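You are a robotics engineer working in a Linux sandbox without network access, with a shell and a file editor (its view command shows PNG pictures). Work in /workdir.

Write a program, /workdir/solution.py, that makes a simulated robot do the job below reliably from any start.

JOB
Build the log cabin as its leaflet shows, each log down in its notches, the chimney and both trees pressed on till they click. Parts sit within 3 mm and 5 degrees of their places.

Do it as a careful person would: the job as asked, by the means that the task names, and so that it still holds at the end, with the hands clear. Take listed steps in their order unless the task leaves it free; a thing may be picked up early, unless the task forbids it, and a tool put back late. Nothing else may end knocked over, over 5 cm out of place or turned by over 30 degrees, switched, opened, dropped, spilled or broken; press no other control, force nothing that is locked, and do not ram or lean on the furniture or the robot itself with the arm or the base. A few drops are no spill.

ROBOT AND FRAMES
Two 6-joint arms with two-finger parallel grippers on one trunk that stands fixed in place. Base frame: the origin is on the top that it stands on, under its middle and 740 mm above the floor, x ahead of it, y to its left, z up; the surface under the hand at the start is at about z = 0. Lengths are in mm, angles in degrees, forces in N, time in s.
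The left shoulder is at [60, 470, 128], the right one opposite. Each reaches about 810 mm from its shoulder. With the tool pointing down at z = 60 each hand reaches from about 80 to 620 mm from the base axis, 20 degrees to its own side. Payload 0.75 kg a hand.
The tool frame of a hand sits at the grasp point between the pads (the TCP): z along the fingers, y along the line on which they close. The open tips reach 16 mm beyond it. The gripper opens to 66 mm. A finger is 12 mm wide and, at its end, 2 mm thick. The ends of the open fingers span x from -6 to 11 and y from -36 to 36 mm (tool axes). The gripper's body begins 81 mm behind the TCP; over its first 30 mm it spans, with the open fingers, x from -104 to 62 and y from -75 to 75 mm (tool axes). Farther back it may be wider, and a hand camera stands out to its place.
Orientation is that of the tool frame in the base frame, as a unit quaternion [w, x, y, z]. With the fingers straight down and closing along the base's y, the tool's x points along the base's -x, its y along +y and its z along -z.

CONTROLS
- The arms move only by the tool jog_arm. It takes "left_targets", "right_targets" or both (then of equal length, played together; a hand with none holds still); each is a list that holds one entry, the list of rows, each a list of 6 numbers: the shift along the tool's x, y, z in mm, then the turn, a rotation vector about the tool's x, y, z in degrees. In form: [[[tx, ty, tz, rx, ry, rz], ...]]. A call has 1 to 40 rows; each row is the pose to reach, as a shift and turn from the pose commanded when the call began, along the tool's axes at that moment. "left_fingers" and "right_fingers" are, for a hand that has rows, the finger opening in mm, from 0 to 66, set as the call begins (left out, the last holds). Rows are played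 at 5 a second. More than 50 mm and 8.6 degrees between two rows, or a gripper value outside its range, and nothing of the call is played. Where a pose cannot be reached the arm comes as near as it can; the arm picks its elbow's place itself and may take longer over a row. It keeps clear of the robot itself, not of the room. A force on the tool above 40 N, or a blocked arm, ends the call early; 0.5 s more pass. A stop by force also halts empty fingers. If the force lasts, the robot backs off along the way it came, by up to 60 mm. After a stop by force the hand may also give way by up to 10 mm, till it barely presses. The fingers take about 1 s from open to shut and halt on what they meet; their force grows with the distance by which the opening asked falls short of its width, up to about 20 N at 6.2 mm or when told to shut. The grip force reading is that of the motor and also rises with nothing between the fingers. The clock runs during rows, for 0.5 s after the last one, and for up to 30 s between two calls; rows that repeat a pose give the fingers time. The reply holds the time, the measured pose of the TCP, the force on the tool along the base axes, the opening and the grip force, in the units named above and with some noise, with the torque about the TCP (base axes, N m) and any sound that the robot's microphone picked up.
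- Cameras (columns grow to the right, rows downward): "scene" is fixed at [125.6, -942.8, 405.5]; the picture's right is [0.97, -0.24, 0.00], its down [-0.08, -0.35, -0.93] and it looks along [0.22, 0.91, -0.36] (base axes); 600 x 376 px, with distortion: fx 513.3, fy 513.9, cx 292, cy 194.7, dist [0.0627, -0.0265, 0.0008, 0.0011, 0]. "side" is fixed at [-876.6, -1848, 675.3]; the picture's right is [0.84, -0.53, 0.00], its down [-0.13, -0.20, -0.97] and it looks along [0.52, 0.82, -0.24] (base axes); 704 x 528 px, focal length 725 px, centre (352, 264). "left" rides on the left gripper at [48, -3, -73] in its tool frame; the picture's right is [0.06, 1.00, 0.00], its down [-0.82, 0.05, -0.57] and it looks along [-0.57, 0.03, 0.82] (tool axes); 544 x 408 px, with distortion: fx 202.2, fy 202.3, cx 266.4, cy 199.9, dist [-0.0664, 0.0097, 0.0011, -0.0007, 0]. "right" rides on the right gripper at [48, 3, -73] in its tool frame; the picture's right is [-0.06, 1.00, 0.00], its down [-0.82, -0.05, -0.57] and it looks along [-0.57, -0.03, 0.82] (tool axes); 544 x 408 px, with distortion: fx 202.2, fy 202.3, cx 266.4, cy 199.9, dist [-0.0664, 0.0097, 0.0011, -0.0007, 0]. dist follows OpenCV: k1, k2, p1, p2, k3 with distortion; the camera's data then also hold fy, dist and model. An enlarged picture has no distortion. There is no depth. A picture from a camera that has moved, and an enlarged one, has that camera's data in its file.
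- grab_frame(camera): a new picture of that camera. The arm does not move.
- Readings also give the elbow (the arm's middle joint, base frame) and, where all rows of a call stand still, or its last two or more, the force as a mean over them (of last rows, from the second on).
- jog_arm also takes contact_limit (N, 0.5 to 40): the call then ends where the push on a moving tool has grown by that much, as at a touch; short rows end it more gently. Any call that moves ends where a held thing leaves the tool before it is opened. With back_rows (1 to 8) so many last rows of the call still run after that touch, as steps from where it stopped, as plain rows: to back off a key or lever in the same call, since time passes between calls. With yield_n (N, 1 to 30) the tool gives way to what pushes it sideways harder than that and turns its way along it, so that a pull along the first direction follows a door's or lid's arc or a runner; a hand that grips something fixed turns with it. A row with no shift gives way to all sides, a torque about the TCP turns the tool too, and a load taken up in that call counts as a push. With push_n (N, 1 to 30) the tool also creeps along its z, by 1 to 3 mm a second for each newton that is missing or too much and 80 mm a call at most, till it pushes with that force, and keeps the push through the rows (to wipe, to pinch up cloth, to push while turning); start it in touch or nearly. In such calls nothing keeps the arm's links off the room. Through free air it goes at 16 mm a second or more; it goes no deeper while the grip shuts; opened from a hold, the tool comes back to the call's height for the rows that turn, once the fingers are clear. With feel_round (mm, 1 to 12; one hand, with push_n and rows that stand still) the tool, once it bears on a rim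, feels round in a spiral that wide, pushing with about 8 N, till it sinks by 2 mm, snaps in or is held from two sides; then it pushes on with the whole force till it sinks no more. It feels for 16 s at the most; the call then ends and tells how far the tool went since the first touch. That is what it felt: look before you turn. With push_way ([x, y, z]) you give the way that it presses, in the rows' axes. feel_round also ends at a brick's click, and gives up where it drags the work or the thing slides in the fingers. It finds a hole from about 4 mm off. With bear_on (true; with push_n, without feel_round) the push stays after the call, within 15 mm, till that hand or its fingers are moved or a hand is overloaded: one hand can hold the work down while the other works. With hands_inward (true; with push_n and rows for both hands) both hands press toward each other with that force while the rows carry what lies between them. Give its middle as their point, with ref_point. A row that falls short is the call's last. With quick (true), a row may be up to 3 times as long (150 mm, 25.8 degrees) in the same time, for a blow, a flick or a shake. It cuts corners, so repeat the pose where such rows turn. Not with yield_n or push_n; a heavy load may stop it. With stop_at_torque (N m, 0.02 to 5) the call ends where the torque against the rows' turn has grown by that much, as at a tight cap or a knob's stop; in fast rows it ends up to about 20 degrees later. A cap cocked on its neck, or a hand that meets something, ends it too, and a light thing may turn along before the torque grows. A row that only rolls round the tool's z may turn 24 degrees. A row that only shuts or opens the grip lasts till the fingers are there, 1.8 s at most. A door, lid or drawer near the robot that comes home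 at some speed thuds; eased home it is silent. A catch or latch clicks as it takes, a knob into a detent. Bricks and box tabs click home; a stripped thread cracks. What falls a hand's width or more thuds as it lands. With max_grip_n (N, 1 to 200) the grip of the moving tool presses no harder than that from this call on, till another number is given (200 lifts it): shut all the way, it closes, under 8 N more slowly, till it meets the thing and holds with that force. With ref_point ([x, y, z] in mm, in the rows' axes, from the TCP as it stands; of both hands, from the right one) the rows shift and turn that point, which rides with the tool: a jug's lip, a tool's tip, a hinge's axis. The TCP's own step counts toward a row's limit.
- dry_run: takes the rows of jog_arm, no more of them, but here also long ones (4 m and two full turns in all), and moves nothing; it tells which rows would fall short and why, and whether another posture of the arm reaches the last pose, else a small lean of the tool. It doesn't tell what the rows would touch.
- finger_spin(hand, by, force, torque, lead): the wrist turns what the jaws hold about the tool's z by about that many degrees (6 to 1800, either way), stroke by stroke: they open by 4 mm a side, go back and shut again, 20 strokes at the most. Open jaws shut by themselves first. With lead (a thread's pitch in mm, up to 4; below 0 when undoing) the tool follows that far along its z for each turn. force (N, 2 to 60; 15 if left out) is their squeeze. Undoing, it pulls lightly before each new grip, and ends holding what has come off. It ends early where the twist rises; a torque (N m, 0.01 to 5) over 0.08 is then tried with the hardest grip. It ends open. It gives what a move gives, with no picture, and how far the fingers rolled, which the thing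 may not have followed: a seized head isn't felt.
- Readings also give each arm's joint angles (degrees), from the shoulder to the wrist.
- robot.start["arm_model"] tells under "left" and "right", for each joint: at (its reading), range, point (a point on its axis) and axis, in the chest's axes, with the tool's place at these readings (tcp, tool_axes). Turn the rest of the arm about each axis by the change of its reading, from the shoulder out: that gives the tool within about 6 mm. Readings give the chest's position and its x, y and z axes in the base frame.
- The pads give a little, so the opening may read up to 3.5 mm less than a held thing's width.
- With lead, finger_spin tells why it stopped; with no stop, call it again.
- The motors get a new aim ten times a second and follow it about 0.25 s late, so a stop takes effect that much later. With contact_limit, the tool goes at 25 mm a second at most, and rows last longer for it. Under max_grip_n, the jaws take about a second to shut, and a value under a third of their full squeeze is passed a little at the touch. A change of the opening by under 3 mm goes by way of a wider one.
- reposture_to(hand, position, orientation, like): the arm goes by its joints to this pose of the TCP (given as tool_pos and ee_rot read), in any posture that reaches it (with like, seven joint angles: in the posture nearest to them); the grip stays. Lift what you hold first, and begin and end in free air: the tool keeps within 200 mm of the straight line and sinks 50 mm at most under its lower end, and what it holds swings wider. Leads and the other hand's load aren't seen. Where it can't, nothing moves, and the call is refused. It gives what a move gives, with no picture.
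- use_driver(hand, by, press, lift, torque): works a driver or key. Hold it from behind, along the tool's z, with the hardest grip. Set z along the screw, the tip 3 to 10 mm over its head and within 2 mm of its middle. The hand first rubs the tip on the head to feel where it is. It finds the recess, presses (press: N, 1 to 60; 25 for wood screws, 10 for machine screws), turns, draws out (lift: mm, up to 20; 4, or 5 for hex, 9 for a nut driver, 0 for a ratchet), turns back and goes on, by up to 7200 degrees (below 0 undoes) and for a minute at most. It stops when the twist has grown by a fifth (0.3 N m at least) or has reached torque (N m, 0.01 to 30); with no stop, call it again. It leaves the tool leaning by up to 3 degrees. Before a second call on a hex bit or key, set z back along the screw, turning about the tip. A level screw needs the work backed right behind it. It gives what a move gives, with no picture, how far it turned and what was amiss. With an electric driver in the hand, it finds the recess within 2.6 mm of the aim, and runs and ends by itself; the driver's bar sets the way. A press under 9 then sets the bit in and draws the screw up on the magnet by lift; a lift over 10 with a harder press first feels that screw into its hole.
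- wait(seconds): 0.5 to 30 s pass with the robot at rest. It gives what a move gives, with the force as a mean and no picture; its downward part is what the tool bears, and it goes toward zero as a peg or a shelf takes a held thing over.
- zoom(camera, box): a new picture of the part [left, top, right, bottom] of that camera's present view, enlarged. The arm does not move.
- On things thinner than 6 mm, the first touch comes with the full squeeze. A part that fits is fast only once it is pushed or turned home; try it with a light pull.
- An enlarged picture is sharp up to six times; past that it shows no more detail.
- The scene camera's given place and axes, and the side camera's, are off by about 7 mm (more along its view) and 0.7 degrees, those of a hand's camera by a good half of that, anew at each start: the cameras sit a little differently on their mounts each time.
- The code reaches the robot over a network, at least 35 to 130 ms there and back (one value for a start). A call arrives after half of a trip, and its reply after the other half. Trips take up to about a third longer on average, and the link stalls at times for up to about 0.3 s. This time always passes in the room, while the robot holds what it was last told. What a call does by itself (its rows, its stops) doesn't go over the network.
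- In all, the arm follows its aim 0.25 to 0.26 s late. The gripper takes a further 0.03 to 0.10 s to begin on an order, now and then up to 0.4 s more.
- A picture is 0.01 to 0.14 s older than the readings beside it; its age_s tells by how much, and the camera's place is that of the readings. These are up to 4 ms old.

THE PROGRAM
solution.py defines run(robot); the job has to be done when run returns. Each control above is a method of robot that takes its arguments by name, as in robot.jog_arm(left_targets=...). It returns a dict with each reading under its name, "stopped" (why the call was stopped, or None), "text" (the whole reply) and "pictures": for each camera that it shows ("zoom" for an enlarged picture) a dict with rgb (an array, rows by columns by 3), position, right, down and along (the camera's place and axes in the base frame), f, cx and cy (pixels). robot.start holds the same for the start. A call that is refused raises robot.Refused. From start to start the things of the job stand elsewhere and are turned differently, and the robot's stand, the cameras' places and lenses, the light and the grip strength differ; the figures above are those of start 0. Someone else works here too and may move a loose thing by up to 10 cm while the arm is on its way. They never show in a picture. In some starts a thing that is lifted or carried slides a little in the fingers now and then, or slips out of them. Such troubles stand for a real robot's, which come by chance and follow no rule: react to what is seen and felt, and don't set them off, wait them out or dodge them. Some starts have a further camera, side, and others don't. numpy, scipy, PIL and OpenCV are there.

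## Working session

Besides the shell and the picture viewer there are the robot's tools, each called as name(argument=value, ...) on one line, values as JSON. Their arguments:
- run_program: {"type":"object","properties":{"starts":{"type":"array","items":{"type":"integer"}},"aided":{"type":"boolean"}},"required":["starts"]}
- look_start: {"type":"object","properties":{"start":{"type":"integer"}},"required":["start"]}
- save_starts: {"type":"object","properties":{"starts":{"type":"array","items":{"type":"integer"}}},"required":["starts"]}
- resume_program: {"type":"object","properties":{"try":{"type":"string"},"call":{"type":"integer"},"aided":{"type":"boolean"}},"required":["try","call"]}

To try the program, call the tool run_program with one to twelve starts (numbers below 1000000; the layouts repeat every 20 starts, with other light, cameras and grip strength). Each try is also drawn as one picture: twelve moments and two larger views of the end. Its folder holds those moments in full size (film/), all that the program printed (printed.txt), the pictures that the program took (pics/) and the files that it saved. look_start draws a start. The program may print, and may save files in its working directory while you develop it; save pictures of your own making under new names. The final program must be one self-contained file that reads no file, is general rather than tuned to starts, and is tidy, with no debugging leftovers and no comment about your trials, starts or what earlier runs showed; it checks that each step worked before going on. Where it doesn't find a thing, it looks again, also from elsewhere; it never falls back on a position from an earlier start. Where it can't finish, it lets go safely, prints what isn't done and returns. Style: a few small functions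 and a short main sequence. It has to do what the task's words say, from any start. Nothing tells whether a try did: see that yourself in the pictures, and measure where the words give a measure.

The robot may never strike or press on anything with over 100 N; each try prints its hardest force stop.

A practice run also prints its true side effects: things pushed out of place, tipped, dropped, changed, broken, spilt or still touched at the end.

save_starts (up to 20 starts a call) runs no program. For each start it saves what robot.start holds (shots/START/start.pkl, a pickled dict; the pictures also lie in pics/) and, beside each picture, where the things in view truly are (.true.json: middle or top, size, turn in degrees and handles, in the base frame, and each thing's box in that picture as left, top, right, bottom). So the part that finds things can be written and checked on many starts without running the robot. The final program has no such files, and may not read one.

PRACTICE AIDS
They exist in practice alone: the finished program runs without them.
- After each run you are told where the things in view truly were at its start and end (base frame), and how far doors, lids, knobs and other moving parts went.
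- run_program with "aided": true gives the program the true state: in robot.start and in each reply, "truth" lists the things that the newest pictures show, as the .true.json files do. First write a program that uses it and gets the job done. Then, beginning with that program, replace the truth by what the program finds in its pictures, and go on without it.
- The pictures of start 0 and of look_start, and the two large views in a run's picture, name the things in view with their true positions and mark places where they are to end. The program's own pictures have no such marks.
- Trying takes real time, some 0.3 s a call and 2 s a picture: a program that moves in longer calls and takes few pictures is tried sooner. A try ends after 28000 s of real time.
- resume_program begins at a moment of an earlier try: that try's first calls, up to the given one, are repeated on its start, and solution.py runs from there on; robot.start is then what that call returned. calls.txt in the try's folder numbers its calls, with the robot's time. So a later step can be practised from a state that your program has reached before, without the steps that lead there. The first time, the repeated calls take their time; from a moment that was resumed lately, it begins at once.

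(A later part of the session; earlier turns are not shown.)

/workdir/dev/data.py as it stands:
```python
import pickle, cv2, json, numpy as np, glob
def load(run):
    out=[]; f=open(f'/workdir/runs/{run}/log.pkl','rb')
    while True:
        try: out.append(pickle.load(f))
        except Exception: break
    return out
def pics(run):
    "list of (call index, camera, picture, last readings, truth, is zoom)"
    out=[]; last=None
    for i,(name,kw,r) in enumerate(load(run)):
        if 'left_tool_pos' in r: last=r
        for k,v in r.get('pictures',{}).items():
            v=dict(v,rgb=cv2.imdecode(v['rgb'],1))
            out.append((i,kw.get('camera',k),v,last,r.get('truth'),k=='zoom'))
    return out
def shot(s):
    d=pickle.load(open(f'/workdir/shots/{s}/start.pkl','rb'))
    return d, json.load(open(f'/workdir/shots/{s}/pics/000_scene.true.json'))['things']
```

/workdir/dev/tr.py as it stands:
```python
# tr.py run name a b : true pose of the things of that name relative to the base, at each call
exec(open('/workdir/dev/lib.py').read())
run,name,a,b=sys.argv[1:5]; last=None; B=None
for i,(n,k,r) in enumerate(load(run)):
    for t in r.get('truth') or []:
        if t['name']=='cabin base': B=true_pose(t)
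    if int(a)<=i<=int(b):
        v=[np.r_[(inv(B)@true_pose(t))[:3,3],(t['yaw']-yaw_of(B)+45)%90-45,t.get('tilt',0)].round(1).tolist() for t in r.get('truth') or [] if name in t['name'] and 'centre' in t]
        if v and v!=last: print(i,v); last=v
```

run_program(starts=[0,2,21,23,27,28,29,30,31,34], aided=true)

```text
start 0: the program ran to its end; ended at 752 s after 607 calls; force stops 0; side effects: none; picture: runs/018_start0/film.png
truly, at the start (base frame, mm): cabin base middle [328.0, 45.0, 15.0], turned -96.0 degrees; long log middle [221.0, 298.0, 21.0], turned -86.0 degrees; long log middle [274.0, 301.0, 21.0], turned -86.0 degrees; short log middle [210.0, 478.0, 21.0], turned -86.0 degrees; short log middle [263.0, 481.0, 21.0], turned -86.0 degrees; long log middle [327.0, 305.0, 21.0], turned -86.0 degrees; long log middle [380.0, 308.0, 21.0], turned -86.0 degrees; short log middle [315.0, 484.0, 21.0], turned -86.0 degrees; short log middle [368.0, 488.0, 21.0], turned -86.0 degrees; long log middle [433.0, 311.0, 21.0], turned -86.0 degrees; long log middle [486.0, 315.0, 21.0], turned -86.0 degrees; gable middle [429.0, 491.0, 37.0], turned -86.0 degrees; gable middle [470.0, -240.0, 37.0], turned -104.0 degrees; ridge pole middle [430.0, -405.0, 16.0], turned -104.0 degrees; cabin door panel middle [338.0, -188.0, 35.0], turned -104.0 degrees; cabin roof middle [309.0, -371.0, 46.0], turned -104.0 degrees
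truly, at the end (base frame, mm): cabin base middle [328.0, 45.0, 15.0], turned -96.0 degrees; long log middle [312.0, 47.0, 53.0], turned -96.0 degrees; long log middle [310.0, 47.0, 30.0], turned -96.0 degrees; short log middle [343.0, -17.0, 65.0], turned -6.0 degrees; short log middle [356.0, 102.0, 65.0], turned -6.0 degrees; long log middle [313.0, 45.0, 77.0], turned -96.0 degrees; long log middle [387.0, 38.0, 77.0], turned -96.0 degrees; short log middle [342.0, -17.0, 42.0], turned -6.0 degrees; short log middle [354.0, 102.0, 42.0], turned 174.0 degrees; long log middle [386.0, 39.0, 53.0], turned -96.0 degrees; long log middle [385.0, 39.0, 30.0], turned -96.0 degrees; gable middle [356.0, 101.0, 105.0], turned -7.0 degrees; gable middle [344.0, -17.0, 105.0], turned 174.0 degrees; ridge pole middle [350.0, 43.0, 126.0], turned -96.0 degrees; cabin door panel middle [290.0, 50.0, 44.0], turned -97.0 degrees; cabin roof middle [350.0, 42.0, 127.0], turned -96.0 degrees
 597  715 INTERRUPTED row 16 steps farther than a row can; nothing moved
 597  715 INTERRUPTED row 16 steps farther than a row can; nothing moved
 597  715 INTERRUPTED row 16 steps farther than a row can; nothing moved
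 597  715 INTERRUPTED row 16 steps farther than a row can; nothing moved
 597  715 INTERRUPTED row 16 steps farther than a row can; nothing moved
 597  715 INTERRUPTED row 16 steps farther than a row can; nothing moved
 597  715 INTERRUPTED row 16 steps farther than a row can; nothing moved
 597  715 INTERRUPTED row 16 steps farther than a row can; nothing moved
Not done: tree, tree

start 2: the program ran to its end; ended at 710 s after 546 calls; force stops 0; side effects: none; picture: runs/018_start2/film.png
truly, at the start (base frame, mm): cabin base middle [304.0, 33.0, 15.0], turned -88.0 degrees; long log middle [216.0, 276.0, 21.0], turned -94.0 degrees; long log middle [269.0, 272.0, 21.0], turned -94.0 degrees; short log middle [228.0, 456.0, 21.0], turned -94.0 degrees; short log middle [281.0, 452.0, 21.0], turned -94.0 degrees; long log middle [322.0, 269.0, 21.0], turned -94.0 degrees; long log middle [374.0, 265.0, 21.0], turned -94.0 degrees; short log middle [334.0, 448.0, 21.0], turned -94.0 degrees; short log middle [387.0, 444.0, 21.0], turned -94.0 degrees; long log middle [427.0, 261.0, 21.0], turned -94.0 degrees; long log middle [480.0, 257.0, 21.0], turned -94.0 degrees; gable middle [448.0, 440.0, 37.0], turned -94.0 degrees; gable middle [488.0, -213.0, 37.0], turned -91.0 degrees; ridge pole middle [484.0, -383.0, 16.0], turned -91.0 degrees; cabin door panel middle [349.0, -190.0, 35.0], turned -91.0 degrees; cabin roof middle [360.0, -375.0, 46.0], turned -91.0 degrees
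truly, at the end (base frame, mm): cabin base middle [304.0, 33.0, 15.0], turned -88.0 degrees; long log middle [286.0, 32.0, 77.0], turned -88.0 degrees; long log middle [286.0, 33.0, 30.0], turned -88.0 degrees; short log middle [327.0, -27.0, 65.0], turned 2.0 degrees; short log middle [322.0, 92.0, 65.0], turned 2.0 degrees; long log middle [286.0, 31.0, 53.0], turned -88.0 degrees; long log middle [362.0, 35.0, 77.0], turned -88.0 degrees; short log middle [326.0, -27.0, 42.0], turned -177.0 degrees; short log middle [321.0, 93.0, 42.0], turned 3.0 degrees; long log middle [362.0, 35.0, 53.0], turned -88.0 degrees; long log middle [361.0, 36.0, 30.0], turned -88.0 degrees; gable middle [321.0, 93.0, 105.0], turned 3.0 degrees; gable middle [325.0, -26.0, 105.0], turned -178.0 degrees; ridge pole middle [324.0, 35.0, 126.0], turned -88.0 degrees; cabin door panel middle [349.0, -189.0, 35.0], turned -92.0 degrees; cabin roof middle [360.0, -375.0, 46.0], turned -91.0 degrees
 342  434 INTERRUPTED the long log did not go down
 360  452 INTERRUPTED the long log does not sit right
 484  620 INTERRUPTED row 17 steps farther than a row can; nothing moved
 485  622 INTERRUPTED row 16 steps farther than a row can; nothing moved
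 486  625 INTERRUPTED row 14 steps farther than a row can; nothing moved
 509  662 INTERRUPTED row 20 steps farther than a row can; nothing moved
 509  662 INTERRUPTED row 22 steps farther than a row can; nothing moved
 509  662 INTERRUPTED row 22 steps farther than a row can; nothing moved
 530  695 INTERRUPTED row 17 steps farther than a row can; nothing moved
 531  697 INTERRUPTED row 16 steps farther than a row can; nothing moved
Not done: door, roof, chimney, tree, tree

start 21: the program ran to its end; ended at 1244 s after 949 calls; force stops 0; side effects: none; picture: runs/018_start21/film.png
truly, at the start (base frame, mm): cabin base middle [287.0, 36.0, 15.0], turned -97.0 degrees; long log middle [209.0, 280.0, 21.0], turned -87.0 degrees; long log middle [262.0, 283.0, 21.0], turned -87.0 degrees; short log middle [199.0, 459.0, 21.0], turned -87.0 degrees; short log middle [252.0, 462.0, 21.0], turned -87.0 degrees; long log middle [315.0, 286.0, 21.0], turned -87.0 degrees; long log middle [368.0, 289.0, 21.0], turned -87.0 degrees; short log middle [305.0, 466.0, 21.0], turned -87.0 degrees; short log middle [358.0, 469.0, 21.0], turned -87.0 degrees; long log middle [421.0, 292.0, 21.0], turned -87.0 degrees; long log middle [474.0, 295.0, 21.0], turned -87.0 degrees; gable middle [418.0, 472.0, 37.0], turned -87.0 degrees; gable middle [453.0, -234.0, 37.0], turned -94.0 degrees; ridge pole middle [440.0, -403.0, 16.0], turned -94.0 degrees; cabin door panel middle [315.0, -203.0, 35.0], turned -94.0 degrees; cabin roof middle [316.0, -389.0, 46.0], turned -94.0 degrees
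truly, at the end (base frame, mm): cabin base middle [287.0, 36.0, 15.0], turned -97.0 degrees; long log middle [270.0, 37.0, 30.0], turned -97.0 degrees; long log middle [269.0, 37.0, 53.0], turned -97.0 degrees; short log middle [300.0, -26.0, 65.0], turned -7.0 degrees; short log middle [314.0, 93.0, 65.0], turned -7.0 degrees; long log middle [271.0, 38.0, 77.0], turned -97.0 degrees; long log middle [344.0, 30.0, 77.0], turned -97.0 degrees; short log middle [300.0, -26.0, 42.0], turned -7.0 degrees; short log middle [314.0, 93.0, 42.0], turned -7.0 degrees; long log middle [344.0, 29.0, 30.0], turned -97.0 degrees; long log middle [344.0, 28.0, 53.0], turned -97.0 degrees; gable middle [314.0, 94.0, 105.0], turned -7.0 degrees; gable middle [300.0, -25.0, 105.0], turned 173.0 degrees; ridge pole middle [306.0, 35.0, 126.0], turned -97.0 degrees; cabin door panel middle [249.0, 41.0, 44.0], turned -97.0 degrees; cabin roof middle [307.0, 33.0, 127.0], turned -97.0 degrees
 218  271 INTERRUPTED stopped in row 14 (left hand): the held thing left the tool; the commanded pose is now the measured one
 318  424 INTERRUPTED the long log did not go down
 361  470 INTERRUPTED the long log did not go down
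 417  554 INTERRUPTED the long log did not go down
 441  581 INTERRUPTED the long log did not go down
 460  602 INTERRUPTED the long log did not go down
The cabin is built.

start 23: the program ran to its end; ended at 576 s after 426 calls; force stops 0; side effects: none; picture: runs/018_start23/film.png
truly, at the start (base frame, mm): cabin base middle [336.0, 36.0, 15.0], turned -84.0 degrees; long log middle [230.0, 302.0, 21.0], turned -88.0 degrees; long log middle [283.0, 304.0, 21.0], turned -88.0 degrees; short log middle [224.0, 482.0, 21.0], turned -88.0 degrees; short log middle [277.0, 484.0, 21.0], turned -88.0 degrees; long log middle [336.0, 305.0, 21.0], turned -88.0 degrees; long log middle [389.0, 307.0, 21.0], turned -88.0 degrees; short log middle [330.0, 485.0, 21.0], turned -88.0 degrees; short log middle [383.0, 487.0, 21.0], turned -88.0 degrees; long log middle [442.0, 309.0, 21.0], turned -88.0 degrees; long log middle [495.0, 310.0, 21.0], turned -88.0 degrees; gable middle [444.0, 489.0, 37.0], turned -88.0 degrees; gable middle [476.0, -180.0, 37.0], turned -91.0 degrees; ridge pole middle [474.0, -350.0, 16.0], turned -91.0 degrees; cabin door panel middle [337.0, -158.0, 35.0], turned -91.0 degrees; cabin roof middle [349.0, -344.0, 46.0], turned -91.0 degrees
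truly, at the end (base frame, mm): cabin base middle [336.0, 36.0, 15.0], turned -84.0 degrees; long log middle [318.0, 33.0, 53.0], turned -84.0 degrees; long log middle [318.0, 35.0, 30.0], turned -84.0 degrees; short log middle [362.0, -21.0, 65.0], turned 6.0 degrees; short log middle [350.0, 97.0, 65.0], turned -174.0 degrees; long log middle [320.0, 34.0, 77.0], turned -84.0 degrees; long log middle [393.0, 42.0, 77.0], turned -84.0 degrees; short log middle [362.0, -21.0, 42.0], turned 7.0 degrees; short log middle [349.0, 98.0, 42.0], turned -173.0 degrees; long log middle [393.0, 42.0, 53.0], turned -84.0 degrees; long log middle [392.0, 43.0, 30.0], turned -84.0 degrees; gable middle [351.0, 98.0, 105.0], turned -173.0 degrees; gable middle [445.0, -171.0, 19.0], turned -87.0 degrees; ridge pole middle [474.0, -350.0, 16.0], turned -91.0 degrees; cabin door panel middle [337.0, -158.0, 35.0], turned -91.0 degrees; cabin roof middle [349.0, -344.0, 46.0], turned -91.0 degrees
 416  557 INTERRUPTED stopped in row 10 (right hand): the held thing left the tool; the commanded pose is now the measured one
 425  571 INTERRUPTED no hand can take the gable as it lies
 425  571 INTERRUPTED no hand can take the gable as it lies
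 425  571 INTERRUPTED no hand can take the gable as it lies
 425  571 INTERRUPTED no hand can take the gable as it lies
 425  571 INTERRUPTED no hand can take the gable as it lies
 425  571 INTERRUPTED no hand can take the gable as it lies
 425  571 INTERRUPTED no hand can take the gable as it lies
Not done: gable, ridge pole, door, roof, chimney, tree, tree

start 27: the program ran to its end; ended at 808 s after 572 calls; force stops 0; side effects: none; picture: runs/018_start27/film.png
truly, at the start (base frame, mm): cabin base middle [341.0, 40.0, 15.0], turned -96.0 degrees; long log middle [218.0, 299.0, 21.0], turned -94.0 degrees; long log middle [271.0, 296.0, 21.0], turned -94.0 degrees; short log middle [230.0, 479.0, 21.0], turned -94.0 degrees; short log middle [283.0, 476.0, 21.0], turned -94.0 degrees; long log middle [324.0, 293.0, 21.0], turned -94.0 degrees; long log middle [377.0, 289.0, 21.0], turned -94.0 degrees; short log middle [336.0, 472.0, 21.0], turned -94.0 degrees; short log middle [389.0, 469.0, 21.0], turned -94.0 degrees; long log middle [430.0, 286.0, 21.0], turned -94.0 degrees; long log middle [483.0, 282.0, 21.0], turned -94.0 degrees; gable middle [449.0, 465.0, 37.0], turned -94.0 degrees; gable middle [454.0, -190.0, 37.0], turned -88.0 degrees; ridge pole middle [460.0, -359.0, 16.0], turned -88.0 degrees; cabin door panel middle [313.0, -175.0, 35.0], turned -88.0 degrees; cabin roof middle [335.0, -359.0, 46.0], turned -88.0 degrees
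truly, at the end (base frame, mm): cabin base middle [341.0, 40.0, 15.0], turned -96.0 degrees; long log middle [325.0, 41.0, 77.0], turned -96.0 degrees; long log middle [324.0, 40.0, 53.0], turned -95.0 degrees; short log middle [355.0, -23.0, 65.0], turned -6.0 degrees; short log middle [367.0, 97.0, 65.0], turned 174.0 degrees; long log middle [323.0, 41.0, 30.0], turned -95.0 degrees; long log middle [399.0, 34.0, 77.0], turned -95.0 degrees; short log middle [355.0, -22.0, 42.0], turned -5.0 degrees; short log middle [367.0, 98.0, 42.0], turned 175.0 degrees; long log middle [399.0, 35.0, 30.0], turned -95.0 degrees; long log middle [398.0, 34.0, 53.0], turned -95.0 degrees; gable middle [367.0, 97.0, 105.0], turned 174.0 degrees; gable middle [356.0, -22.0, 105.0], turned 175.0 degrees; ridge pole middle [361.0, 38.0, 126.0], turned -96.0 degrees; cabin door panel middle [303.0, 44.0, 44.0], turned -95.0 degrees; cabin roof middle [362.0, 38.0, 127.0], turned -96.0 degrees
  49   54 INTERRUPTED the long log is not where it was
 562  774 INTERRUPTED row 17 steps farther than a row can; nothing moved
 562  774 INTERRUPTED row 17 steps farther than a row can; nothing moved
 562  774 INTERRUPTED row 17 steps farther than a row can; nothing moved
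 562  774 INTERRUPTED row 17 steps farther than a row can; nothing moved
 562  774 INTERRUPTED row 17 steps farther than a row can; nothing moved
 562  774 INTERRUPTED row 17 steps farther than a row can; nothing moved
 562  774 INTERRUPTED row 17 steps farther than a row can; nothing moved
 562  774 INTERRUPTED row 17 steps farther than a row can; nothing moved
Not done: tree, tree

start 28: the program ran to its end; ended at 913 s after 650 calls; force stops 0; side effects: none; picture: runs/018_start28/film.png
truly, at the start (base frame, mm): cabin base middle [354.0, 39.0, 15.0], turned -95.0 degrees; long log middle [212.0, 287.0, 21.0], turned -90.0 degrees; long log middle [265.0, 287.0, 21.0], turned -90.0 degrees; short log middle [213.0, 467.0, 21.0], turned -90.0 degrees; short log middle [266.0, 467.0, 21.0], turned -90.0 degrees; long log middle [318.0, 286.0, 21.0], turned -90.0 degrees; long log middle [371.0, 286.0, 21.0], turned -90.0 degrees; short log middle [319.0, 466.0, 21.0], turned -90.0 degrees; short log middle [372.0, 466.0, 21.0], turned -90.0 degrees; long log middle [424.0, 286.0, 21.0], turned -90.0 degrees; long log middle [477.0, 286.0, 21.0], turned -90.0 degrees; gable middle [433.0, 466.0, 37.0], turned -90.0 degrees; gable middle [474.0, -193.0, 37.0], turned -90.0 degrees; ridge pole middle [475.0, -363.0, 16.0], turned -90.0 degrees; cabin door panel middle [334.0, -174.0, 35.0], turned -90.0 degrees; cabin roof middle [350.0, -359.0, 46.0], turned -90.0 degrees
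truly, at the end (base frame, mm): cabin base middle [354.0, 39.0, 15.0], turned -95.0 degrees; long log middle [339.0, 41.0, 77.0], turned -95.0 degrees; long log middle [337.0, 40.0, 53.0], turned -95.0 degrees; short log middle [371.0, -23.0, 65.0], turned 175.0 degrees; short log middle [381.0, 97.0, 65.0], turned -5.0 degrees; long log middle [337.0, 40.0, 30.0], turned -95.0 degrees; long log middle [414.0, 35.0, 77.0], turned -95.0 degrees; short log middle [369.0, -23.0, 42.0], turned 175.0 degrees; short log middle [380.0, 96.0, 42.0], turned -5.0 degrees; long log middle [412.0, 34.0, 53.0], turned -95.0 degrees; long log middle [413.0, 34.0, 30.0], turned -95.0 degrees; gable middle [381.0, 97.0, 105.0], turned -5.0 degrees; gable middle [371.0, -21.0, 105.0], turned 175.0 degrees; ridge pole middle [376.0, 38.0, 126.0], turned -94.0 degrees; cabin door panel middle [316.0, 43.0, 44.0], turned -95.0 degrees; cabin roof middle [376.0, 37.0, 127.0], turned -95.0 degrees
 483  651 INTERRUPTED row 22 steps farther than a row can; nothing moved
 548  753 INTERRUPTED the door did not go down
 639  873 INTERRUPTED row 18 steps farther than a row can; nothing moved
 639  873 INTERRUPTED row 18 steps farther than a row can; nothing moved
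 639  873 INTERRUPTED row 18 steps farther than a row can; nothing moved
 639  873 INTERRUPTED row 18 steps farther than a row can; nothing moved
 639  873 INTERRUPTED row 18 steps farther than a row can; nothing moved
 639  873 INTERRUPTED row 18 steps farther than a row can; nothing moved
 639  873 INTERRUPTED row 18 steps farther than a row can; nothing moved
 639  873 INTERRUPTED row 18 steps farther than a row can; nothing moved
Not done: tree, tree

start 29: the program ran to its end; ended at 912 s after 687 calls; force stops 0; side effects: none; picture: runs/018_start29/film.png
truly, at the start (base frame, mm): cabin base middle [343.0, 44.0, 15.0], turned -91.0 degrees; long log middle [205.0, 268.0, 21.0], turned -89.0 degrees; long log middle [258.0, 268.0, 21.0], turned -89.0 degrees; short log middle [203.0, 448.0, 21.0], turned -89.0 degrees; short log middle [256.0, 448.0, 21.0], turned -89.0 degrees; long log middle [311.0, 269.0, 21.0], turned -89.0 degrees; long log middle [364.0, 269.0, 21.0], turned -89.0 degrees; short log middle [309.0, 449.0, 21.0], turned -89.0 degrees; short log middle [362.0, 449.0, 21.0], turned -89.0 degrees; long log middle [417.0, 270.0, 21.0], turned -89.0 degrees; long log middle [470.0, 271.0, 21.0], turned -89.0 degrees; gable middle [423.0, 450.0, 37.0], turned -89.0 degrees; gable middle [472.0, -201.0, 37.0], turned -94.0 degrees; ridge pole middle [460.0, -371.0, 16.0], turned -94.0 degrees; cabin door panel middle [333.0, -172.0, 35.0], turned -94.0 degrees; cabin roof middle [336.0, -357.0, 46.0], turned -94.0 degrees
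truly, at the end (base frame, mm): cabin base middle [343.0, 44.0, 15.0], turned -91.0 degrees; long log middle [328.0, 44.0, 77.0], turned -90.0 degrees; long log middle [326.0, 44.0, 53.0], turned -91.0 degrees; short log middle [364.0, -16.0, 65.0], turned 0.0 degrees; short log middle [365.0, 104.0, 65.0], turned -1.0 degrees; long log middle [326.0, 45.0, 30.0], turned -91.0 degrees; long log middle [403.0, 44.0, 77.0], turned -91.0 degrees; short log middle [363.0, -16.0, 42.0], turned 179.0 degrees; short log middle [363.0, 103.0, 42.0], turned -1.0 degrees; long log middle [401.0, 44.0, 53.0], turned -90.0 degrees; long log middle [401.0, 43.0, 30.0], turned -91.0 degrees; gable middle [365.0, 105.0, 105.0], turned 0.0 degrees; gable middle [364.0, -15.0, 105.0], turned 180.0 degrees; ridge pole middle [364.0, 45.0, 126.0], turned -90.0 degrees; cabin door panel middle [305.0, 46.0, 44.0], turned -91.0 degrees; cabin roof middle [365.0, 44.0, 127.0], turned -90.0 degrees
 473  587 INTERRUPTED row 20 steps farther than a row can; nothing moved
 556  708 INTERRUPTED the door did not go down
 676  877 INTERRUPTED row 15 steps farther than a row can; nothing moved
 676  877 INTERRUPTED row 15 steps farther than a row can; nothing moved
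 676  877 INTERRUPTED row 15 steps farther than a row can; nothing moved
 676  877 INTERRUPTED row 15 steps farther than a row can; nothing moved
 676  877 INTERRUPTED row 15 steps farther than a row can; nothing moved
 676  877 INTERRUPTED row 15 steps farther than a row can; nothing moved
 676  877 INTERRUPTED row 15 steps farther than a row can; nothing moved
 676  877 INTERRUPTED row 15 steps farther than a row can; nothing moved
Not done: tree, tree

start 30: the program ran to its end; ended at 817 s after 600 calls; force stops 0; side effects: none; picture: runs/018_start30/film.png
truly, at the start (base frame, mm): cabin base middle [308.0, 52.0, 15.0], turned -93.0 degrees; long log middle [207.0, 317.0, 21.0], turned -93.0 degrees; long log middle [260.0, 314.0, 21.0], turned -93.0 degrees; short log middle [216.0, 497.0, 21.0], turned -93.0 degrees; short log middle [269.0, 494.0, 21.0], turned -93.0 degrees; long log middle [313.0, 312.0, 21.0], turned -93.0 degrees; long log middle [366.0, 309.0, 21.0], turned -93.0 degrees; short log middle [322.0, 491.0, 21.0], turned -93.0 degrees; short log middle [375.0, 489.0, 21.0], turned -93.0 degrees; long log middle [419.0, 307.0, 21.0], turned -93.0 degrees; long log middle [472.0, 304.0, 21.0], turned -93.0 degrees; gable middle [436.0, 486.0, 37.0], turned -93.0 degrees; gable middle [490.0, -215.0, 37.0], turned -90.0 degrees; ridge pole middle [491.0, -385.0, 16.0], turned -90.0 degrees; cabin door panel middle [350.0, -196.0, 35.0], turned -90.0 degrees; cabin roof middle [366.0, -381.0, 46.0], turned -90.0 degrees
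truly, at the end (base frame, mm): cabin base middle [308.0, 52.0, 15.0], turned -93.0 degrees; long log middle [293.0, 52.0, 77.0], turned -93.0 degrees; long log middle [290.0, 52.0, 30.0], turned -93.0 degrees; short log middle [327.0, -10.0, 65.0], turned 177.0 degrees; short log middle [333.0, 111.0, 65.0], turned 177.0 degrees; long log middle [292.0, 53.0, 53.0], turned -93.0 degrees; long log middle [368.0, 49.0, 77.0], turned -93.0 degrees; short log middle [326.0, -9.0, 42.0], turned 177.0 degrees; short log middle [331.0, 110.0, 42.0], turned 177.0 degrees; long log middle [367.0, 49.0, 53.0], turned -93.0 degrees; long log middle [365.0, 49.0, 30.0], turned -93.0 degrees; gable middle [333.0, 109.0, 105.0], turned 178.0 degrees; gable middle [328.0, -10.0, 105.0], turned 178.0 degrees; ridge pole middle [330.0, 50.0, 126.0], turned -92.0 degrees; cabin door panel middle [270.0, 54.0, 44.0], turned -93.0 degrees; cabin roof middle [331.0, 50.0, 127.0], turned -92.0 degrees
 444  598 INTERRUPTED the ridge pole did not go down
 562  760 INTERRUPTED the chimney did not go down
 589  790 INTERRUPTED row 14 steps farther than a row can; nothing moved
 590  795 INTERRUPTED row 13 steps farther than a row can; nothing moved
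 590  795 INTERRUPTED row 13 steps farther than a row can; nothing moved
 590  795 INTERRUPTED row 13 steps farther than a row can; nothing moved
 590  795 INTERRUPTED row 13 steps farther than a row can; nothing moved
 590  795 INTERRUPTED row 13 steps farther than a row can; nothing moved
 590  795 INTERRUPTED row 13 steps farther than a row can; nothing moved
 590  795 INTERRUPTED row 13 steps farther than a row can; nothing moved
Not done: tree, tree

start 31: the program ran to its end; ended at 1204 s after 878 calls; force stops 0; side effects: none; picture: runs/018_start31/film.png
truly, at the start (base frame, mm): cabin base middle [282.0, 35.0, 15.0], turned -84.0 degrees; long log middle [237.0, 275.0, 21.0], turned -90.0 degrees; long log middle [290.0, 275.0, 21.0], turned -90.0 degrees; short log middle [237.0, 455.0, 21.0], turned -90.0 degrees; short log middle [290.0, 455.0, 21.0], turned -90.0 degrees; long log middle [343.0, 275.0, 21.0], turned -90.0 degrees; long log middle [396.0, 275.0, 21.0], turned -90.0 degrees; short log middle [343.0, 455.0, 21.0], turned -90.0 degrees; short log middle [396.0, 455.0, 21.0], turned -90.0 degrees; long log middle [449.0, 275.0, 21.0], turned -90.0 degrees; long log middle [502.0, 275.0, 21.0], turned -90.0 degrees; gable middle [457.0, 455.0, 37.0], turned -90.0 degrees; gable middle [476.0, -237.0, 37.0], turned -95.0 degrees; ridge pole middle [462.0, -406.0, 16.0], turned -95.0 degrees; cabin door panel middle [338.0, -205.0, 35.0], turned -95.0 degrees; cabin roof middle [338.0, -391.0, 46.0], turned -95.0 degrees
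truly, at the end (base frame, mm): cabin base middle [282.0, 35.0, 15.0], turned -84.0 degrees; long log middle [264.0, 34.0, 30.0], turned -84.0 degrees; long log middle [264.0, 32.0, 53.0], turned -84.0 degrees; short log middle [308.0, -22.0, 65.0], turned -174.0 degrees; short log middle [296.0, 97.0, 65.0], turned 6.0 degrees; long log middle [264.0, 33.0, 77.0], turned -84.0 degrees; long log middle [340.0, 41.0, 77.0], turned -84.0 degrees; short log middle [296.0, 97.0, 42.0], turned 6.0 degrees; short log middle [307.0, -23.0, 42.0], turned -174.0 degrees; long log middle [339.0, 42.0, 30.0], turned -84.0 degrees; long log middle [339.0, 41.0, 53.0], turned -84.0 degrees; gable middle [296.0, 96.0, 105.0], turned 6.0 degrees; gable middle [309.0, -22.0, 105.0], turned -174.0 degrees; ridge pole middle [462.0, -406.0, 16.0], turned -95.0 degrees; cabin door panel middle [338.0, -205.0, 35.0], turned -95.0 degrees; cabin roof middle [338.0, -391.0, 46.0], turned -95.0 degrees
 192  231 INTERRUPTED stopped in row 1 (left hand): the held thing left the tool; the commanded pose is now the measured one
 454  575 INTERRUPTED the gable does not sit right
 457  579 INTERRUPTED the gable has been moved
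 462  586 INTERRUPTED the gable is not where it was
 527  683 INTERRUPTED no gable is to be seen
 602  793 INTERRUPTED no gable is to be seen
 683  912 INTERRUPTED no gable is to be seen
 752 1014 INTERRUPTED no gable is to be seen
 809 1101 INTERRUPTED no gable is to be seen
Not done: gable, ridge pole, door, roof, chimney, tree, tree

start 34: the program ran to its end; ended at 892 s after 637 calls; force stops 6, the hardest at 54 N; side effects: lc roof is still touched; lc chimney is still touched; picture: runs/018_start34/film.png
truly, at the start (base frame, mm): cabin base middle [365.0, 38.0, 15.0], turned -86.0 degrees; long log middle [225.0, 300.0, 21.0], turned -87.0 degrees; long log middle [278.0, 303.0, 21.0], turned -87.0 degrees; short log middle [217.0, 480.0, 21.0], turned -87.0 degrees; short log middle [270.0, 482.0, 21.0], turned -87.0 degrees; long log middle [331.0, 305.0, 21.0], turned -87.0 degrees; long log middle [384.0, 307.0, 21.0], turned -87.0 degrees; short log middle [323.0, 485.0, 21.0], turned -87.0 degrees; short log middle [376.0, 487.0, 21.0], turned -87.0 degrees; long log middle [437.0, 310.0, 21.0], turned -87.0 degrees; long log middle [490.0, 312.0, 21.0], turned -87.0 degrees; gable middle [437.0, 490.0, 37.0], turned -87.0 degrees; gable middle [470.0, -243.0, 37.0], turned -104.0 degrees; ridge pole middle [430.0, -409.0, 16.0], turned -104.0 degrees; cabin door panel middle [339.0, -191.0, 35.0], turned -104.0 degrees; cabin roof middle [310.0, -375.0, 46.0], turned -104.0 degrees
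truly, at the end (base frame, mm): cabin base middle [365.0, 38.0, 15.0], turned -86.0 degrees; long log middle [347.0, 37.0, 77.0], turned -86.0 degrees; long log middle [348.0, 36.0, 30.0], turned -85.0 degrees; short log middle [389.0, -20.0, 65.0], turned 4.0 degrees; short log middle [380.0, 100.0, 65.0], turned -176.0 degrees; long log middle [348.0, 37.0, 53.0], turned -86.0 degrees; long log middle [421.0, 42.0, 77.0], turned -86.0 degrees; short log middle [390.0, -21.0, 42.0], turned 4.0 degrees; short log middle [380.0, 100.0, 42.0], turned -176.0 degrees; long log middle [422.0, 43.0, 53.0], turned -86.0 degrees; long log middle [423.0, 42.0, 30.0], turned -86.0 degrees; gable middle [379.0, 100.0, 105.0], turned -177.0 degrees; gable middle [388.0, -21.0, 105.0], turned -176.0 degrees; ridge pole middle [383.0, 35.0, 126.0], turned 94.0 degrees; cabin door panel middle [327.0, 35.0, 44.0], turned -86.0 degrees; cabin roof middle [183.0, -262.0, 46.0], turned -56.0 degrees
 425  569 INTERRUPTED row 19 steps farther than a row can; nothing moved
 547  757 INTERRUPTED the chimney did not go down
 571  788 INTERRUPTED the chimney did not go down
 590  812 INTERRUPTED the chimney did not go down
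 609  847 INTERRUPTED the chimney did not go down
 626  868 INTERRUPTED the chimney did not go down
 629  879 INTERRUPTED stopped in row 21 (right hand): the force on the tool passed its limit at 40 N (the readings are from after the stop); the comma
 632  885 INTERRUPTED stopped in row 4 (right hand): the force on the tool passed its limit at 54 N (the readings are from after the stop); the comman
 634  888 INTERRUPTED stopped in row 6 (right hand): the force on the tool passed its limit at 54 N (the readings are from after the stop); the comman
Not done: chimney, tree, tree
```

```bash
cd /workdir; export OMP_NUM_THREADS=1; grep -E 'PUSH|SOUND|DOWN|PLACED (chim|tree)|PLAN (chim|tree)' runs/018_start34/dev.txt | tail -32 | cut -c1-170; for s in 0 21 27 28 29 30; do echo $s; sed -n '/PLAN chim/,$p' runs/018_start$s/dev.txt | grep -E 'PUSH|SOUND|DOWN|PLACED|PLAN' | uniq -f2 | cut -c1-170; done
```

```text
 251  323 DOWN [.79 1.14 .42 .12 .33 .30] False
 292  390 DOWN [.43 .56 1.04 -.32 .67 .03] False
 320  428 DOWN [-.23 1.65 .58 .04 .01 -.05] False
 337  448 DOWN [-.24 .41 2.08 .00 .11 -.12] False
 364  482 DOWN [.61 .33 1.9 -.11 -.37 -.04] False
 392  522 DOWN [.84 1.03 1.29 .06 .23 .19] False
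 421  565 DOWN [-.01 -.06 1.11 .04 -.05 -.16] False
 455  617 DOWN [.02 .31 .18 .05 .05 .15] False
 481  656 DOWN [1.03 .88 -.45 -.21 -.18 -.05] False
 517  712 DOWN [-.64 -.94 1.71 -.06 -.17 -.35] False
 521  715 PLAN chimney 3.70 right hold [.13 -.13 29.3] z [.33 .38 -.86] x [-.56 -.66 -.50] [21 -18 155 44 44 -107] [55 23 71 -4 56 7]
 544  750 DOWN [-.43 .80 1.26 .34 .39 -.22] False
 545  752 PUSH 8 [.68 1.15 -1.1] [.01 -.89 -.06] None [3.34, 5.59, 12.44]
 546  755 PUSH 12 [.27 .37 -.10] [-.03 -.80 -.06] None [4.75, 7.32, 16.9]
 547  757 PUSH 16 [.22 .23 .06] [-.18 -.99 -.00] None [4.21, 7.46, 19.75]
 568  781 DOWN [.30 .40 3.68 .08 -.75 -.45] False
 569  784 PUSH 8 [.06 .18 -7.58] [-.19 -1.53 -.10] None [8.78, 12.7, 6.81]
 570  786 PUSH 12 [-.05 .15 -.21] [-.08 -1.5 .00] None [6.01, 10.13, 12.84]
 571  788 PUSH 16 [.35 .36 -.22] [-.10 -1.35 .11] None [3.75, 8.17, 18.24]
 587  805 DOWN [-.26 -.50 1.18 -.31 -.30 -.33] False
 588  808 PUSH 8 [1.42 1.52 -5.57] [.04 -1.17 -.07] None [2.19, 4.22, 10.01]
 589  810 PUSH 12 [.02 .34 -.18] [-.12 -.84 -.03] None [3.78, 7.67, 15.44]
 590  812 PUSH 16 [-.28 .33 -.29] [-.09 -.85 .07] None [3.62, 7.56, 19.06]
 593  823 SOUND heard: pop
 606  840 DOWN [.79 .80 2.73 .94 .70 -.39] False
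 607  843 PUSH 8 [.78 -1.62 -25.6] [.07 .12 .01] None [0.92, 1.67, 5.38]
 608  845 PUSH 12 [2.93 1.15 -16.4] [.12 -1.63 .17] None [2.09, 4.24, 10.93]
 609  847 PUSH 16 [.99 .63 -.14] [-.05 -1.23 .02] None [3.88, 7.11, 18.9]
 623  861 DOWN [1.27 .43 2.38 .51 -.38 -.29] False
 624  864 PUSH 8 [2.68 -1.46 -23] [.15 -.46 .23] None [1.44, 2.2, 6.11]
 625  866 PUSH 12 [2.25 1.56 -.42] [-.02 -1.49 .12] None [4.03, 5.19, 14.59]
 626  868 PUSH 16 [.93 .67 -.21] [.08 -1.04 -.05] None [4.03, 6.24, 18.54]
0
 569  678 PLAN chimney 1.71 right hold [-.97 .26 29.2] z [.12 .32 -.94] x [-.34 -.88 -.34] [33 -21 154 27 40 -78] [57 24 67 4 69 -12]
 592  709 DOWN [.26 .22 2.24 .08 .10 -.84] False
 593  712 SOUND heard: snap
 593  712 PUSH 8 [-.13 .89 -2.2] [.29 -1.59 -.23] None [7.49, 12.22, 9.4]
 597  715 PLACED chimney [-.38 .06 -4.79 .05 .50 -.84]
 597  715 PLAN tree 6.07 right hold [3.17 -5.5 21.7] z [.59 .26 -.77] x [.70 .31 .64] [75 30 96 -24 88 -31] [82 48 60 -41 56 -103]
21
 834 1053 PLAN chimney 1.05 right hold [-2.09 .56 28.5] z [.07 .16 -.99] x [-.37 -.91 -.17] [34 -24 154 10 44 -54] [61 25 63 1 81 -6]
 861 1090 DOWN [.26 -.09 2.91 .06 -.10 .23] False
 862 1092 SOUND heard: snap
 862 1092 PUSH 8 [.32 .23 -2.61] [.37 -1.72 .12] None [8.84, 14.58, 10.6]
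 866 1096 PLACED chimney [-.02 .58 .98 .79 -.08 -.24]
 866 1096 PLAN tree 4.94 right hold [2.91 -5.04 23] z [.46 .19 -.87] x [.80 .33 .50] [51 21 107 15 79 25] [83 48 57 -29 63 -109]
 903 1162 DOWN [.55 -.22 1.56 -2.44 -1.6 .10] False
 904 1166 SOUND heard: snap
 904 1166 PUSH 8 [.10 -.22 -1.72] [-.09 .20 -.28] None [-1.91, 2.55, 11.0]
 908 1170 PLACED tree [.52 -.32 .11 -.25 -1.14 .27]
 908 1170 PLAN tree 1.72 right hold [-.00 -5.11 23.9] z [.34 -.04 -.94] x [.93 -.12 .34] [54 7 125 -.00 69 -1] [81 27 90 -22 64 -81]
 941 1224 DOWN [.04 .42 1.98 -.39 -.36 -.18] False
 942 1227 SOUND heard: snap
 942 1227 PUSH 8 [-.20 -.53 -3] [.00 .23 .01] None [-1.9, -1.36, 11.64]
 946 1231 PLACED tree [.13 -.04 .16 -.09 .09 -.06]
27
 530  731 PLAN chimney 1.61 right hold [-.97 .26 29.2] z [.12 .32 -.94] x [-.34 -.88 -.34] [29 -25 156 24 37 -64] [56 25 66 5 70 -14]
 557  768 DOWN [.11 .44 2.62 .01 .24 -.55] False
 558  771 SOUND heard: snap
 558  771 PUSH 8 [-.27 .17 -2.43] [.26 -1.65 -.12] None [7.21, 11.66, 9.22]
 562  774 PLACED chimney [.10 .19 1.32 .19 -.10 -.60]
 562  774 PLAN tree 5.70 right hold [3.17 -5.5 21.7] z [.59 .26 -.77] x [.70 .31 .64] [78 26 103 -24 85 -29] [81 47 62 -41 54 -103]
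28
 602  822 PLAN chimney 2.02 right hold [-.97 .26 29.2] z [.12 .32 -.94] x [-.32 -.89 -.34] [34 -23 155 12 29 -28] [54 27 62 6 72 -17]
 634  867 DOWN [-.12 -.18 1.79 .07 -.18 .00] False
 635  869 SOUND heard: snap
 635  869 PUSH 8 [-.02 -.40 -1.05] [.57 -1.79 -.41] None [10.48, 12.45, 8.53]
 639  873 PLACED chimney [-.19 .21 1.01 1.04 -.24 -.00]
 639  873 PLAN tree 5.67 right hold [3.17 -5.5 21.7] z [.58 .27 -.77] x [.69 .32 .64] [49 31 94 18 91 23] [79 47 62 -41 53 -106]
29
 643  831 PLAN chimney 2.02 right hold [-.87 .50 29.2] z [.18 .29 -.94] x [-.47 -.81 -.34] [34 -22 154 22 34 -55] [57 27 62 1 71 -3]
 671  871 DOWN [-.36 -.24 1.88 .31 .14 -.14] False
 672  874 SOUND heard: snap
 672  874 PUSH 8 [.19 .40 -1.49] [.19 -1.57 .20] None [9.85, 13.59, 10.54]
 676  877 PLACED chimney [-.48 .28 .90 .80 -.32 -.42]
 676  877 PLAN tree 5.15 right hold [2.91 -5.04 23] z [.44 .25 -.87] x [.75 .42 .50] [70 26 98 -15 83 -26] [78 48 57 -26 58 -121]
30
 534  720 PLAN chimney 1.28 right hold [-.87 .50 29.2] z [.19 .29 -.94] x [-.50 -.79 -.34] [29 -24 156 8 29 -18] [60 23 68 -1 69 3]
 562  760 DOWN [-.31 .12 7.68 .22 .62 -.41] False
 584  784 DOWN [-.03 -.48 2.6 .30 -.02 .30] False
 585  787 SOUND heard: snap
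 585  787 PUSH 8 [.16 -.24 -2.04] [-.04 -1.78 .03] None [7.92, 11.89, 9.1]
 589  790 PLACED chimney [-.37 -.06 .49 -.18 .54 .40]
 589  790 PLAN tree 5.28 right hold [2.91 -5.04 23] z [.45 .23 -.87] x [.77 .39 .50] [49 25 100 10 84 16] [81 49 54 -28 61 -115]
```

```bash
cd /workdir; export OMP_NUM_THREADS=1; python3 dev/tr.py 018_start34 roof 510 600 | cut -c1-100; python3 dev/show.py 018_start34 539 543 544 551
```

```text
510 [[0.5, 22.0, 100.8, 0.0, 0.0]]
512 [[-0.5, 21.1, 99.8, 0.0, 0.0]]
515 [[0.5, 21.0, 90.8, 0.0, 0.0]]
516 [[-0.5, 21.1, 90.8, 0.0, 0.0]]
517 [[-0.5, 21.1, 89.8, 0.0, 0.0]]
518 [[-0.6, 20.1, 89.8, 0.0, 0.0]]
542 [[-0.5, 21.1, 89.8, 0.0, 0.0]]
545 [[-1.5, 22.2, 89.8, 0.0, 0.0]]
547 [[-2.5, 22.2, 89.8, 1.0, 0.0]]
548 [[3.5, 20.8, 104.8, 0.0, 2.0]]
549 [[4.3, 18.7, 98.8, -1.0, 2.0]]
550 [[4.3, 18.7, 99.8, -1.0, 3.0]]
553 [[3.7, 23.8, 110.8, 0.0, 1.0]]
556 [[5.8, 25.7, 109.8, 0.0, 0.0]]
557 [[5.5, 21.7, 109.8, 1.0, 1.0]]
558 [[3.5, 21.8, 110.8, 1.0, 1.0]]
561 [[4.5, 21.7, 104.8, 1.0, 2.0]]
562 [[4.5, 21.7, 110.8, 1.0, 1.0]]
563 [[5.5, 20.7, 105.8, 1.0, 1.0]]
566 [[5.5, 21.7, 97.8, 1.0, 1.0]]
569 [[4.5, 21.7, 89.8, 1.0, 1.0]]
571 [[4.5, 21.7, 89.8, 1.0, 0.0]]
572 [[4.6, 22.7, 89.8, 1.0, 0.0]]
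573 [[10.7, 23.3, 113.8, 1.0, 1.0]]
574 [[13.2, 17.1, 105.8, 1.0, 6.0]]
575 [[13.3, 18.1, 105.8, 1.0, 6.0]]
578 [[5.7, 23.7, 108.8, 1.0, 1.0]]
581 [[4.7, 23.7, 109.8, 1.0, 1.0]]
582 [[4.5, 20.7, 107.8, 2.0, 1.0]]
585 [[4.5, 20.7, 95.8, 2.0, 1.0]]
587 [[4.5, 20.7, 94.8, 2.0, 1.0]]
588 [[3.6, 22.8, 89.8, 1.0, 1.0]]
589 [[2.6, 22.9, 89.8, 1.0, 1.0]]
590 [[2.6, 22.9, 89.8, 1.0, 0.0]]
591 [[10.7, 24.3, 112.8, 0.0, 2.0]]
592 [[9.7, 24.4, 114.8, 0.0, 1.0]]
593 [[296.0, -211.2, 8.8, 30.0, 0.0]]
594 [[297.0, -211.2, 8.8, 30.0, 0.0]]
```

```bash
cd /workdir; export OMP_NUM_THREADS=1; python3 - <<'E'
import sys; sys.path.insert(0,'/workdir/dev')
from data import *
L=load('018_start34')
for i in range(541,550):
    n,k,r=L[i]; print(i,n,[l for l in r['text'].split('\n') if not l.startswith(('left','chest','right_joint','right_elbow','right_ee'))][:9], [x for x in r if not x.startswith(('left','right','chest'))])
E
awk '$1>=530 && $1<=548' runs/018_start34/dev.txt | cut -c1-150; grep -c SOUND runs/018*/dev.txt; grep -h SOUND runs/018*/dev.txt | cut -c11- | sort | uniq -c
```

```text
541 grab_frame ['taken'] ['stopped', 'text', 'taken', 'truth', 'pictures']
542 jog_arm ['time_s: 749.9', 'right_tool_pos: [394.0, -13.1, 181.8]', 'right_force: [1.8, 3.7, 9.0]', 'right_wrist_torque: [-0.32, 0.29, 0.0]', 'right_width: 18.3', 'right_finger_force: 33.0', "right joints allow a turn about the tool's z of: [170.0, -170.0]"] ['stopped', 'text', 'time_s', 'truth', 'pictures']
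543 zoom ['5.22 times; it has an f, cx and cy of its own'] ['stopped', 'text', '5.22 times; it has an f, cx and cy of its own', 'truth', 'pictures']
544 grab_frame ['taken'] ['stopped', 'text', 'taken', 'truth', 'pictures']
545 jog_arm ['time_s: 752.5', 'right_tool_pos: [394.6, -11.8, 180.6]', 'right_force: [2.8, 5.1, 11.2]', 'right_mean force: [3.34, 5.59, 12.44]', 'right_wrist_torque: [-0.19, 0.17, 0.01]', 'right_width: 18.3', 'right_finger_force: 32.8', "right joints allow a turn about the tool's z of: [170.0, -170.0]"] ['stopped', 'text', 'time_s', 'truth', 'pictures']
546 jog_arm ['time_s: 754.8', 'right_tool_pos: [394.8, -11.3, 180.4]', 'right_force: [4.4, 8.6, 18.2]', 'right_mean force: [4.75, 7.32, 16.9]', 'right_wrist_torque: [-0.23, 0.22, -0.04]', 'right_width: 18.3', 'right_finger_force: 33.3', "right joints allow a turn about the tool's z of: [170.0, -170.0]"] ['stopped', 'text', 'time_s', 'truth', 'pictures']
547 jog_arm ['time_s: 757.0', 'right_tool_pos: [394.9, -10.9, 180.3]', 'right_force: [3.4, 8.2, 21.9]', 'right_mean force: [4.21, 7.46, 19.75]', 'right_wrist_torque: [-0.16, 0.18, -0.02]', 'right_width: 18.3', 'right_finger_force: 32.6', "right joints allow a turn about the tool's z of: [170.0, -170.0]"] ['stopped', 'text', 'time_s', 'truth', 'pictures']
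548 jog_arm ['time_s: 759.0', 'right_tool_pos: [395.9, -15.0, 197.5]', 'right_force: [-10.1, -14.6, -7.8]', 'right_wrist_torque: [0.19, -0.29, 0.05]', 'right_width: 18.3', 'right_finger_force: 32.9', "right joints allow a turn about the tool's z of: [170.0, -170.0]"] ['stopped', 'text', 'time_s', 'truth', 'pictures']
549 jog_arm ['time_s: 760.5', 'right_tool_pos: [393.9, -16.9, 192.4]', 'right_force: [-10.5, -15.6, -7.5]', 'right_wrist_torque: [0.16, -0.26, -0.01]', 'right_width: 17.7', 'right_finger_force: 33.2', "right joints allow a turn about the tool's z of: [170.0, -170.0]"] ['stopped', 'text', 'time_s', 'truth', 'pictures']
 530  734 GRIPPED 18.30 [-.81 .04 .79 -.08 .06 -.22]
 531  736 travel right [395 -5.13 219] height 104.72
 533  740 look left [-.18 -.02 -.08 .01 -.02 -.02] base 0.00 0 all 0.88 543 surprise 0
 534  740 look right [-.92 .29 .10 .03 -.20 -.03] base 0.96 163 all 0.97 695 surprise 3
 534  740 inspect [.52 .63 -.89 .96 -.96 -.72] doubt [.42 .45 .66 1.44 .96 .77] [True, True]
 536  742 look left [.03 .03 .04 -.01 .01 .00] base 0.00 0 all 0.87 581 surprise 0
 537  742 look right [-.08 -.12 -.12 -.01 .01 .05] base 1.00 173 all 0.97 712 surprise 1
 537  742 inspect [-.22 .14 -.09 -.12 -.13 -.01] doubt [.38 .45 .59 1.31 .81 .78] [True, True]
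 537  742 OVER [-.98 .65 3.58 -.02 -.03 .01]
 538  745   settle [-1.06 1.15 -1.15] 0.41
 539  747   settle [-.29 -.42 -.97] 0.18
 540  747 look left [-.01 .02 .00 -.00 -.00 -.00] base 0.00 0 all 0.89 593 surprise 0
 541  747 look right [.23 -.20 .35 .01 .06 .03] base 0.98 180 all 0.92 759 surprise 1
 541  747 inspect [.04 -.03 .01 .02 .09 .02] doubt [.37 .42 .57 1.22 .78 .79] [True, True]
 541  747 OVER [-.28 .22 .40 -.14 .03 -.19]
 543  750 look left [.01 -.02 -.01 .01 -.01 .01] base 0.00 0 all 0.90 557 surprise 0
 544  750 look right [-.05 .02 .00 -.00 .00 .00] base 0.97 196 all 0.93 829 surprise 1
 544  750 inspect [.10 -.12 -.01 .13 .16 -.01] doubt [.39 .41 .59 1.16 .90 .82] [True, True]
 544  750 DOWN [-.43 .80 1.26 .34 .39 -.22] False
 545  752 PUSH 8 [.68 1.15 -1.1] [.01 -.89 -.06] None [3.34, 5.59, 12.44]
 546  755 PUSH 12 [.27 .37 -.10] [-.03 -.80 -.06] None [4.75, 7.32, 16.9]
 547  757 PUSH 16 [.22 .23 .06] [-.18 -.99 -.00] None [4.21, 7.46, 19.75]
 547  757 INTERRUPTED the chimney did not go down
 548  759 travel right [396 -6.21 220] height 201.42
runs/018_start0/dev.txt:1
runs/018_start2/dev.txt:0
runs/018_start21/dev.txt:3
runs/018_start23/dev.txt:0
runs/018_start27/dev.txt:1
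runs/018_start28/dev.txt:1
runs/018_start29/dev.txt:1
runs/018_start30/dev.txt:1
runs/018_start31/dev.txt:0
runs/018_start34/dev.txt:1
      1 SOUND heard: pop
      8 SOUND heard: snap
```

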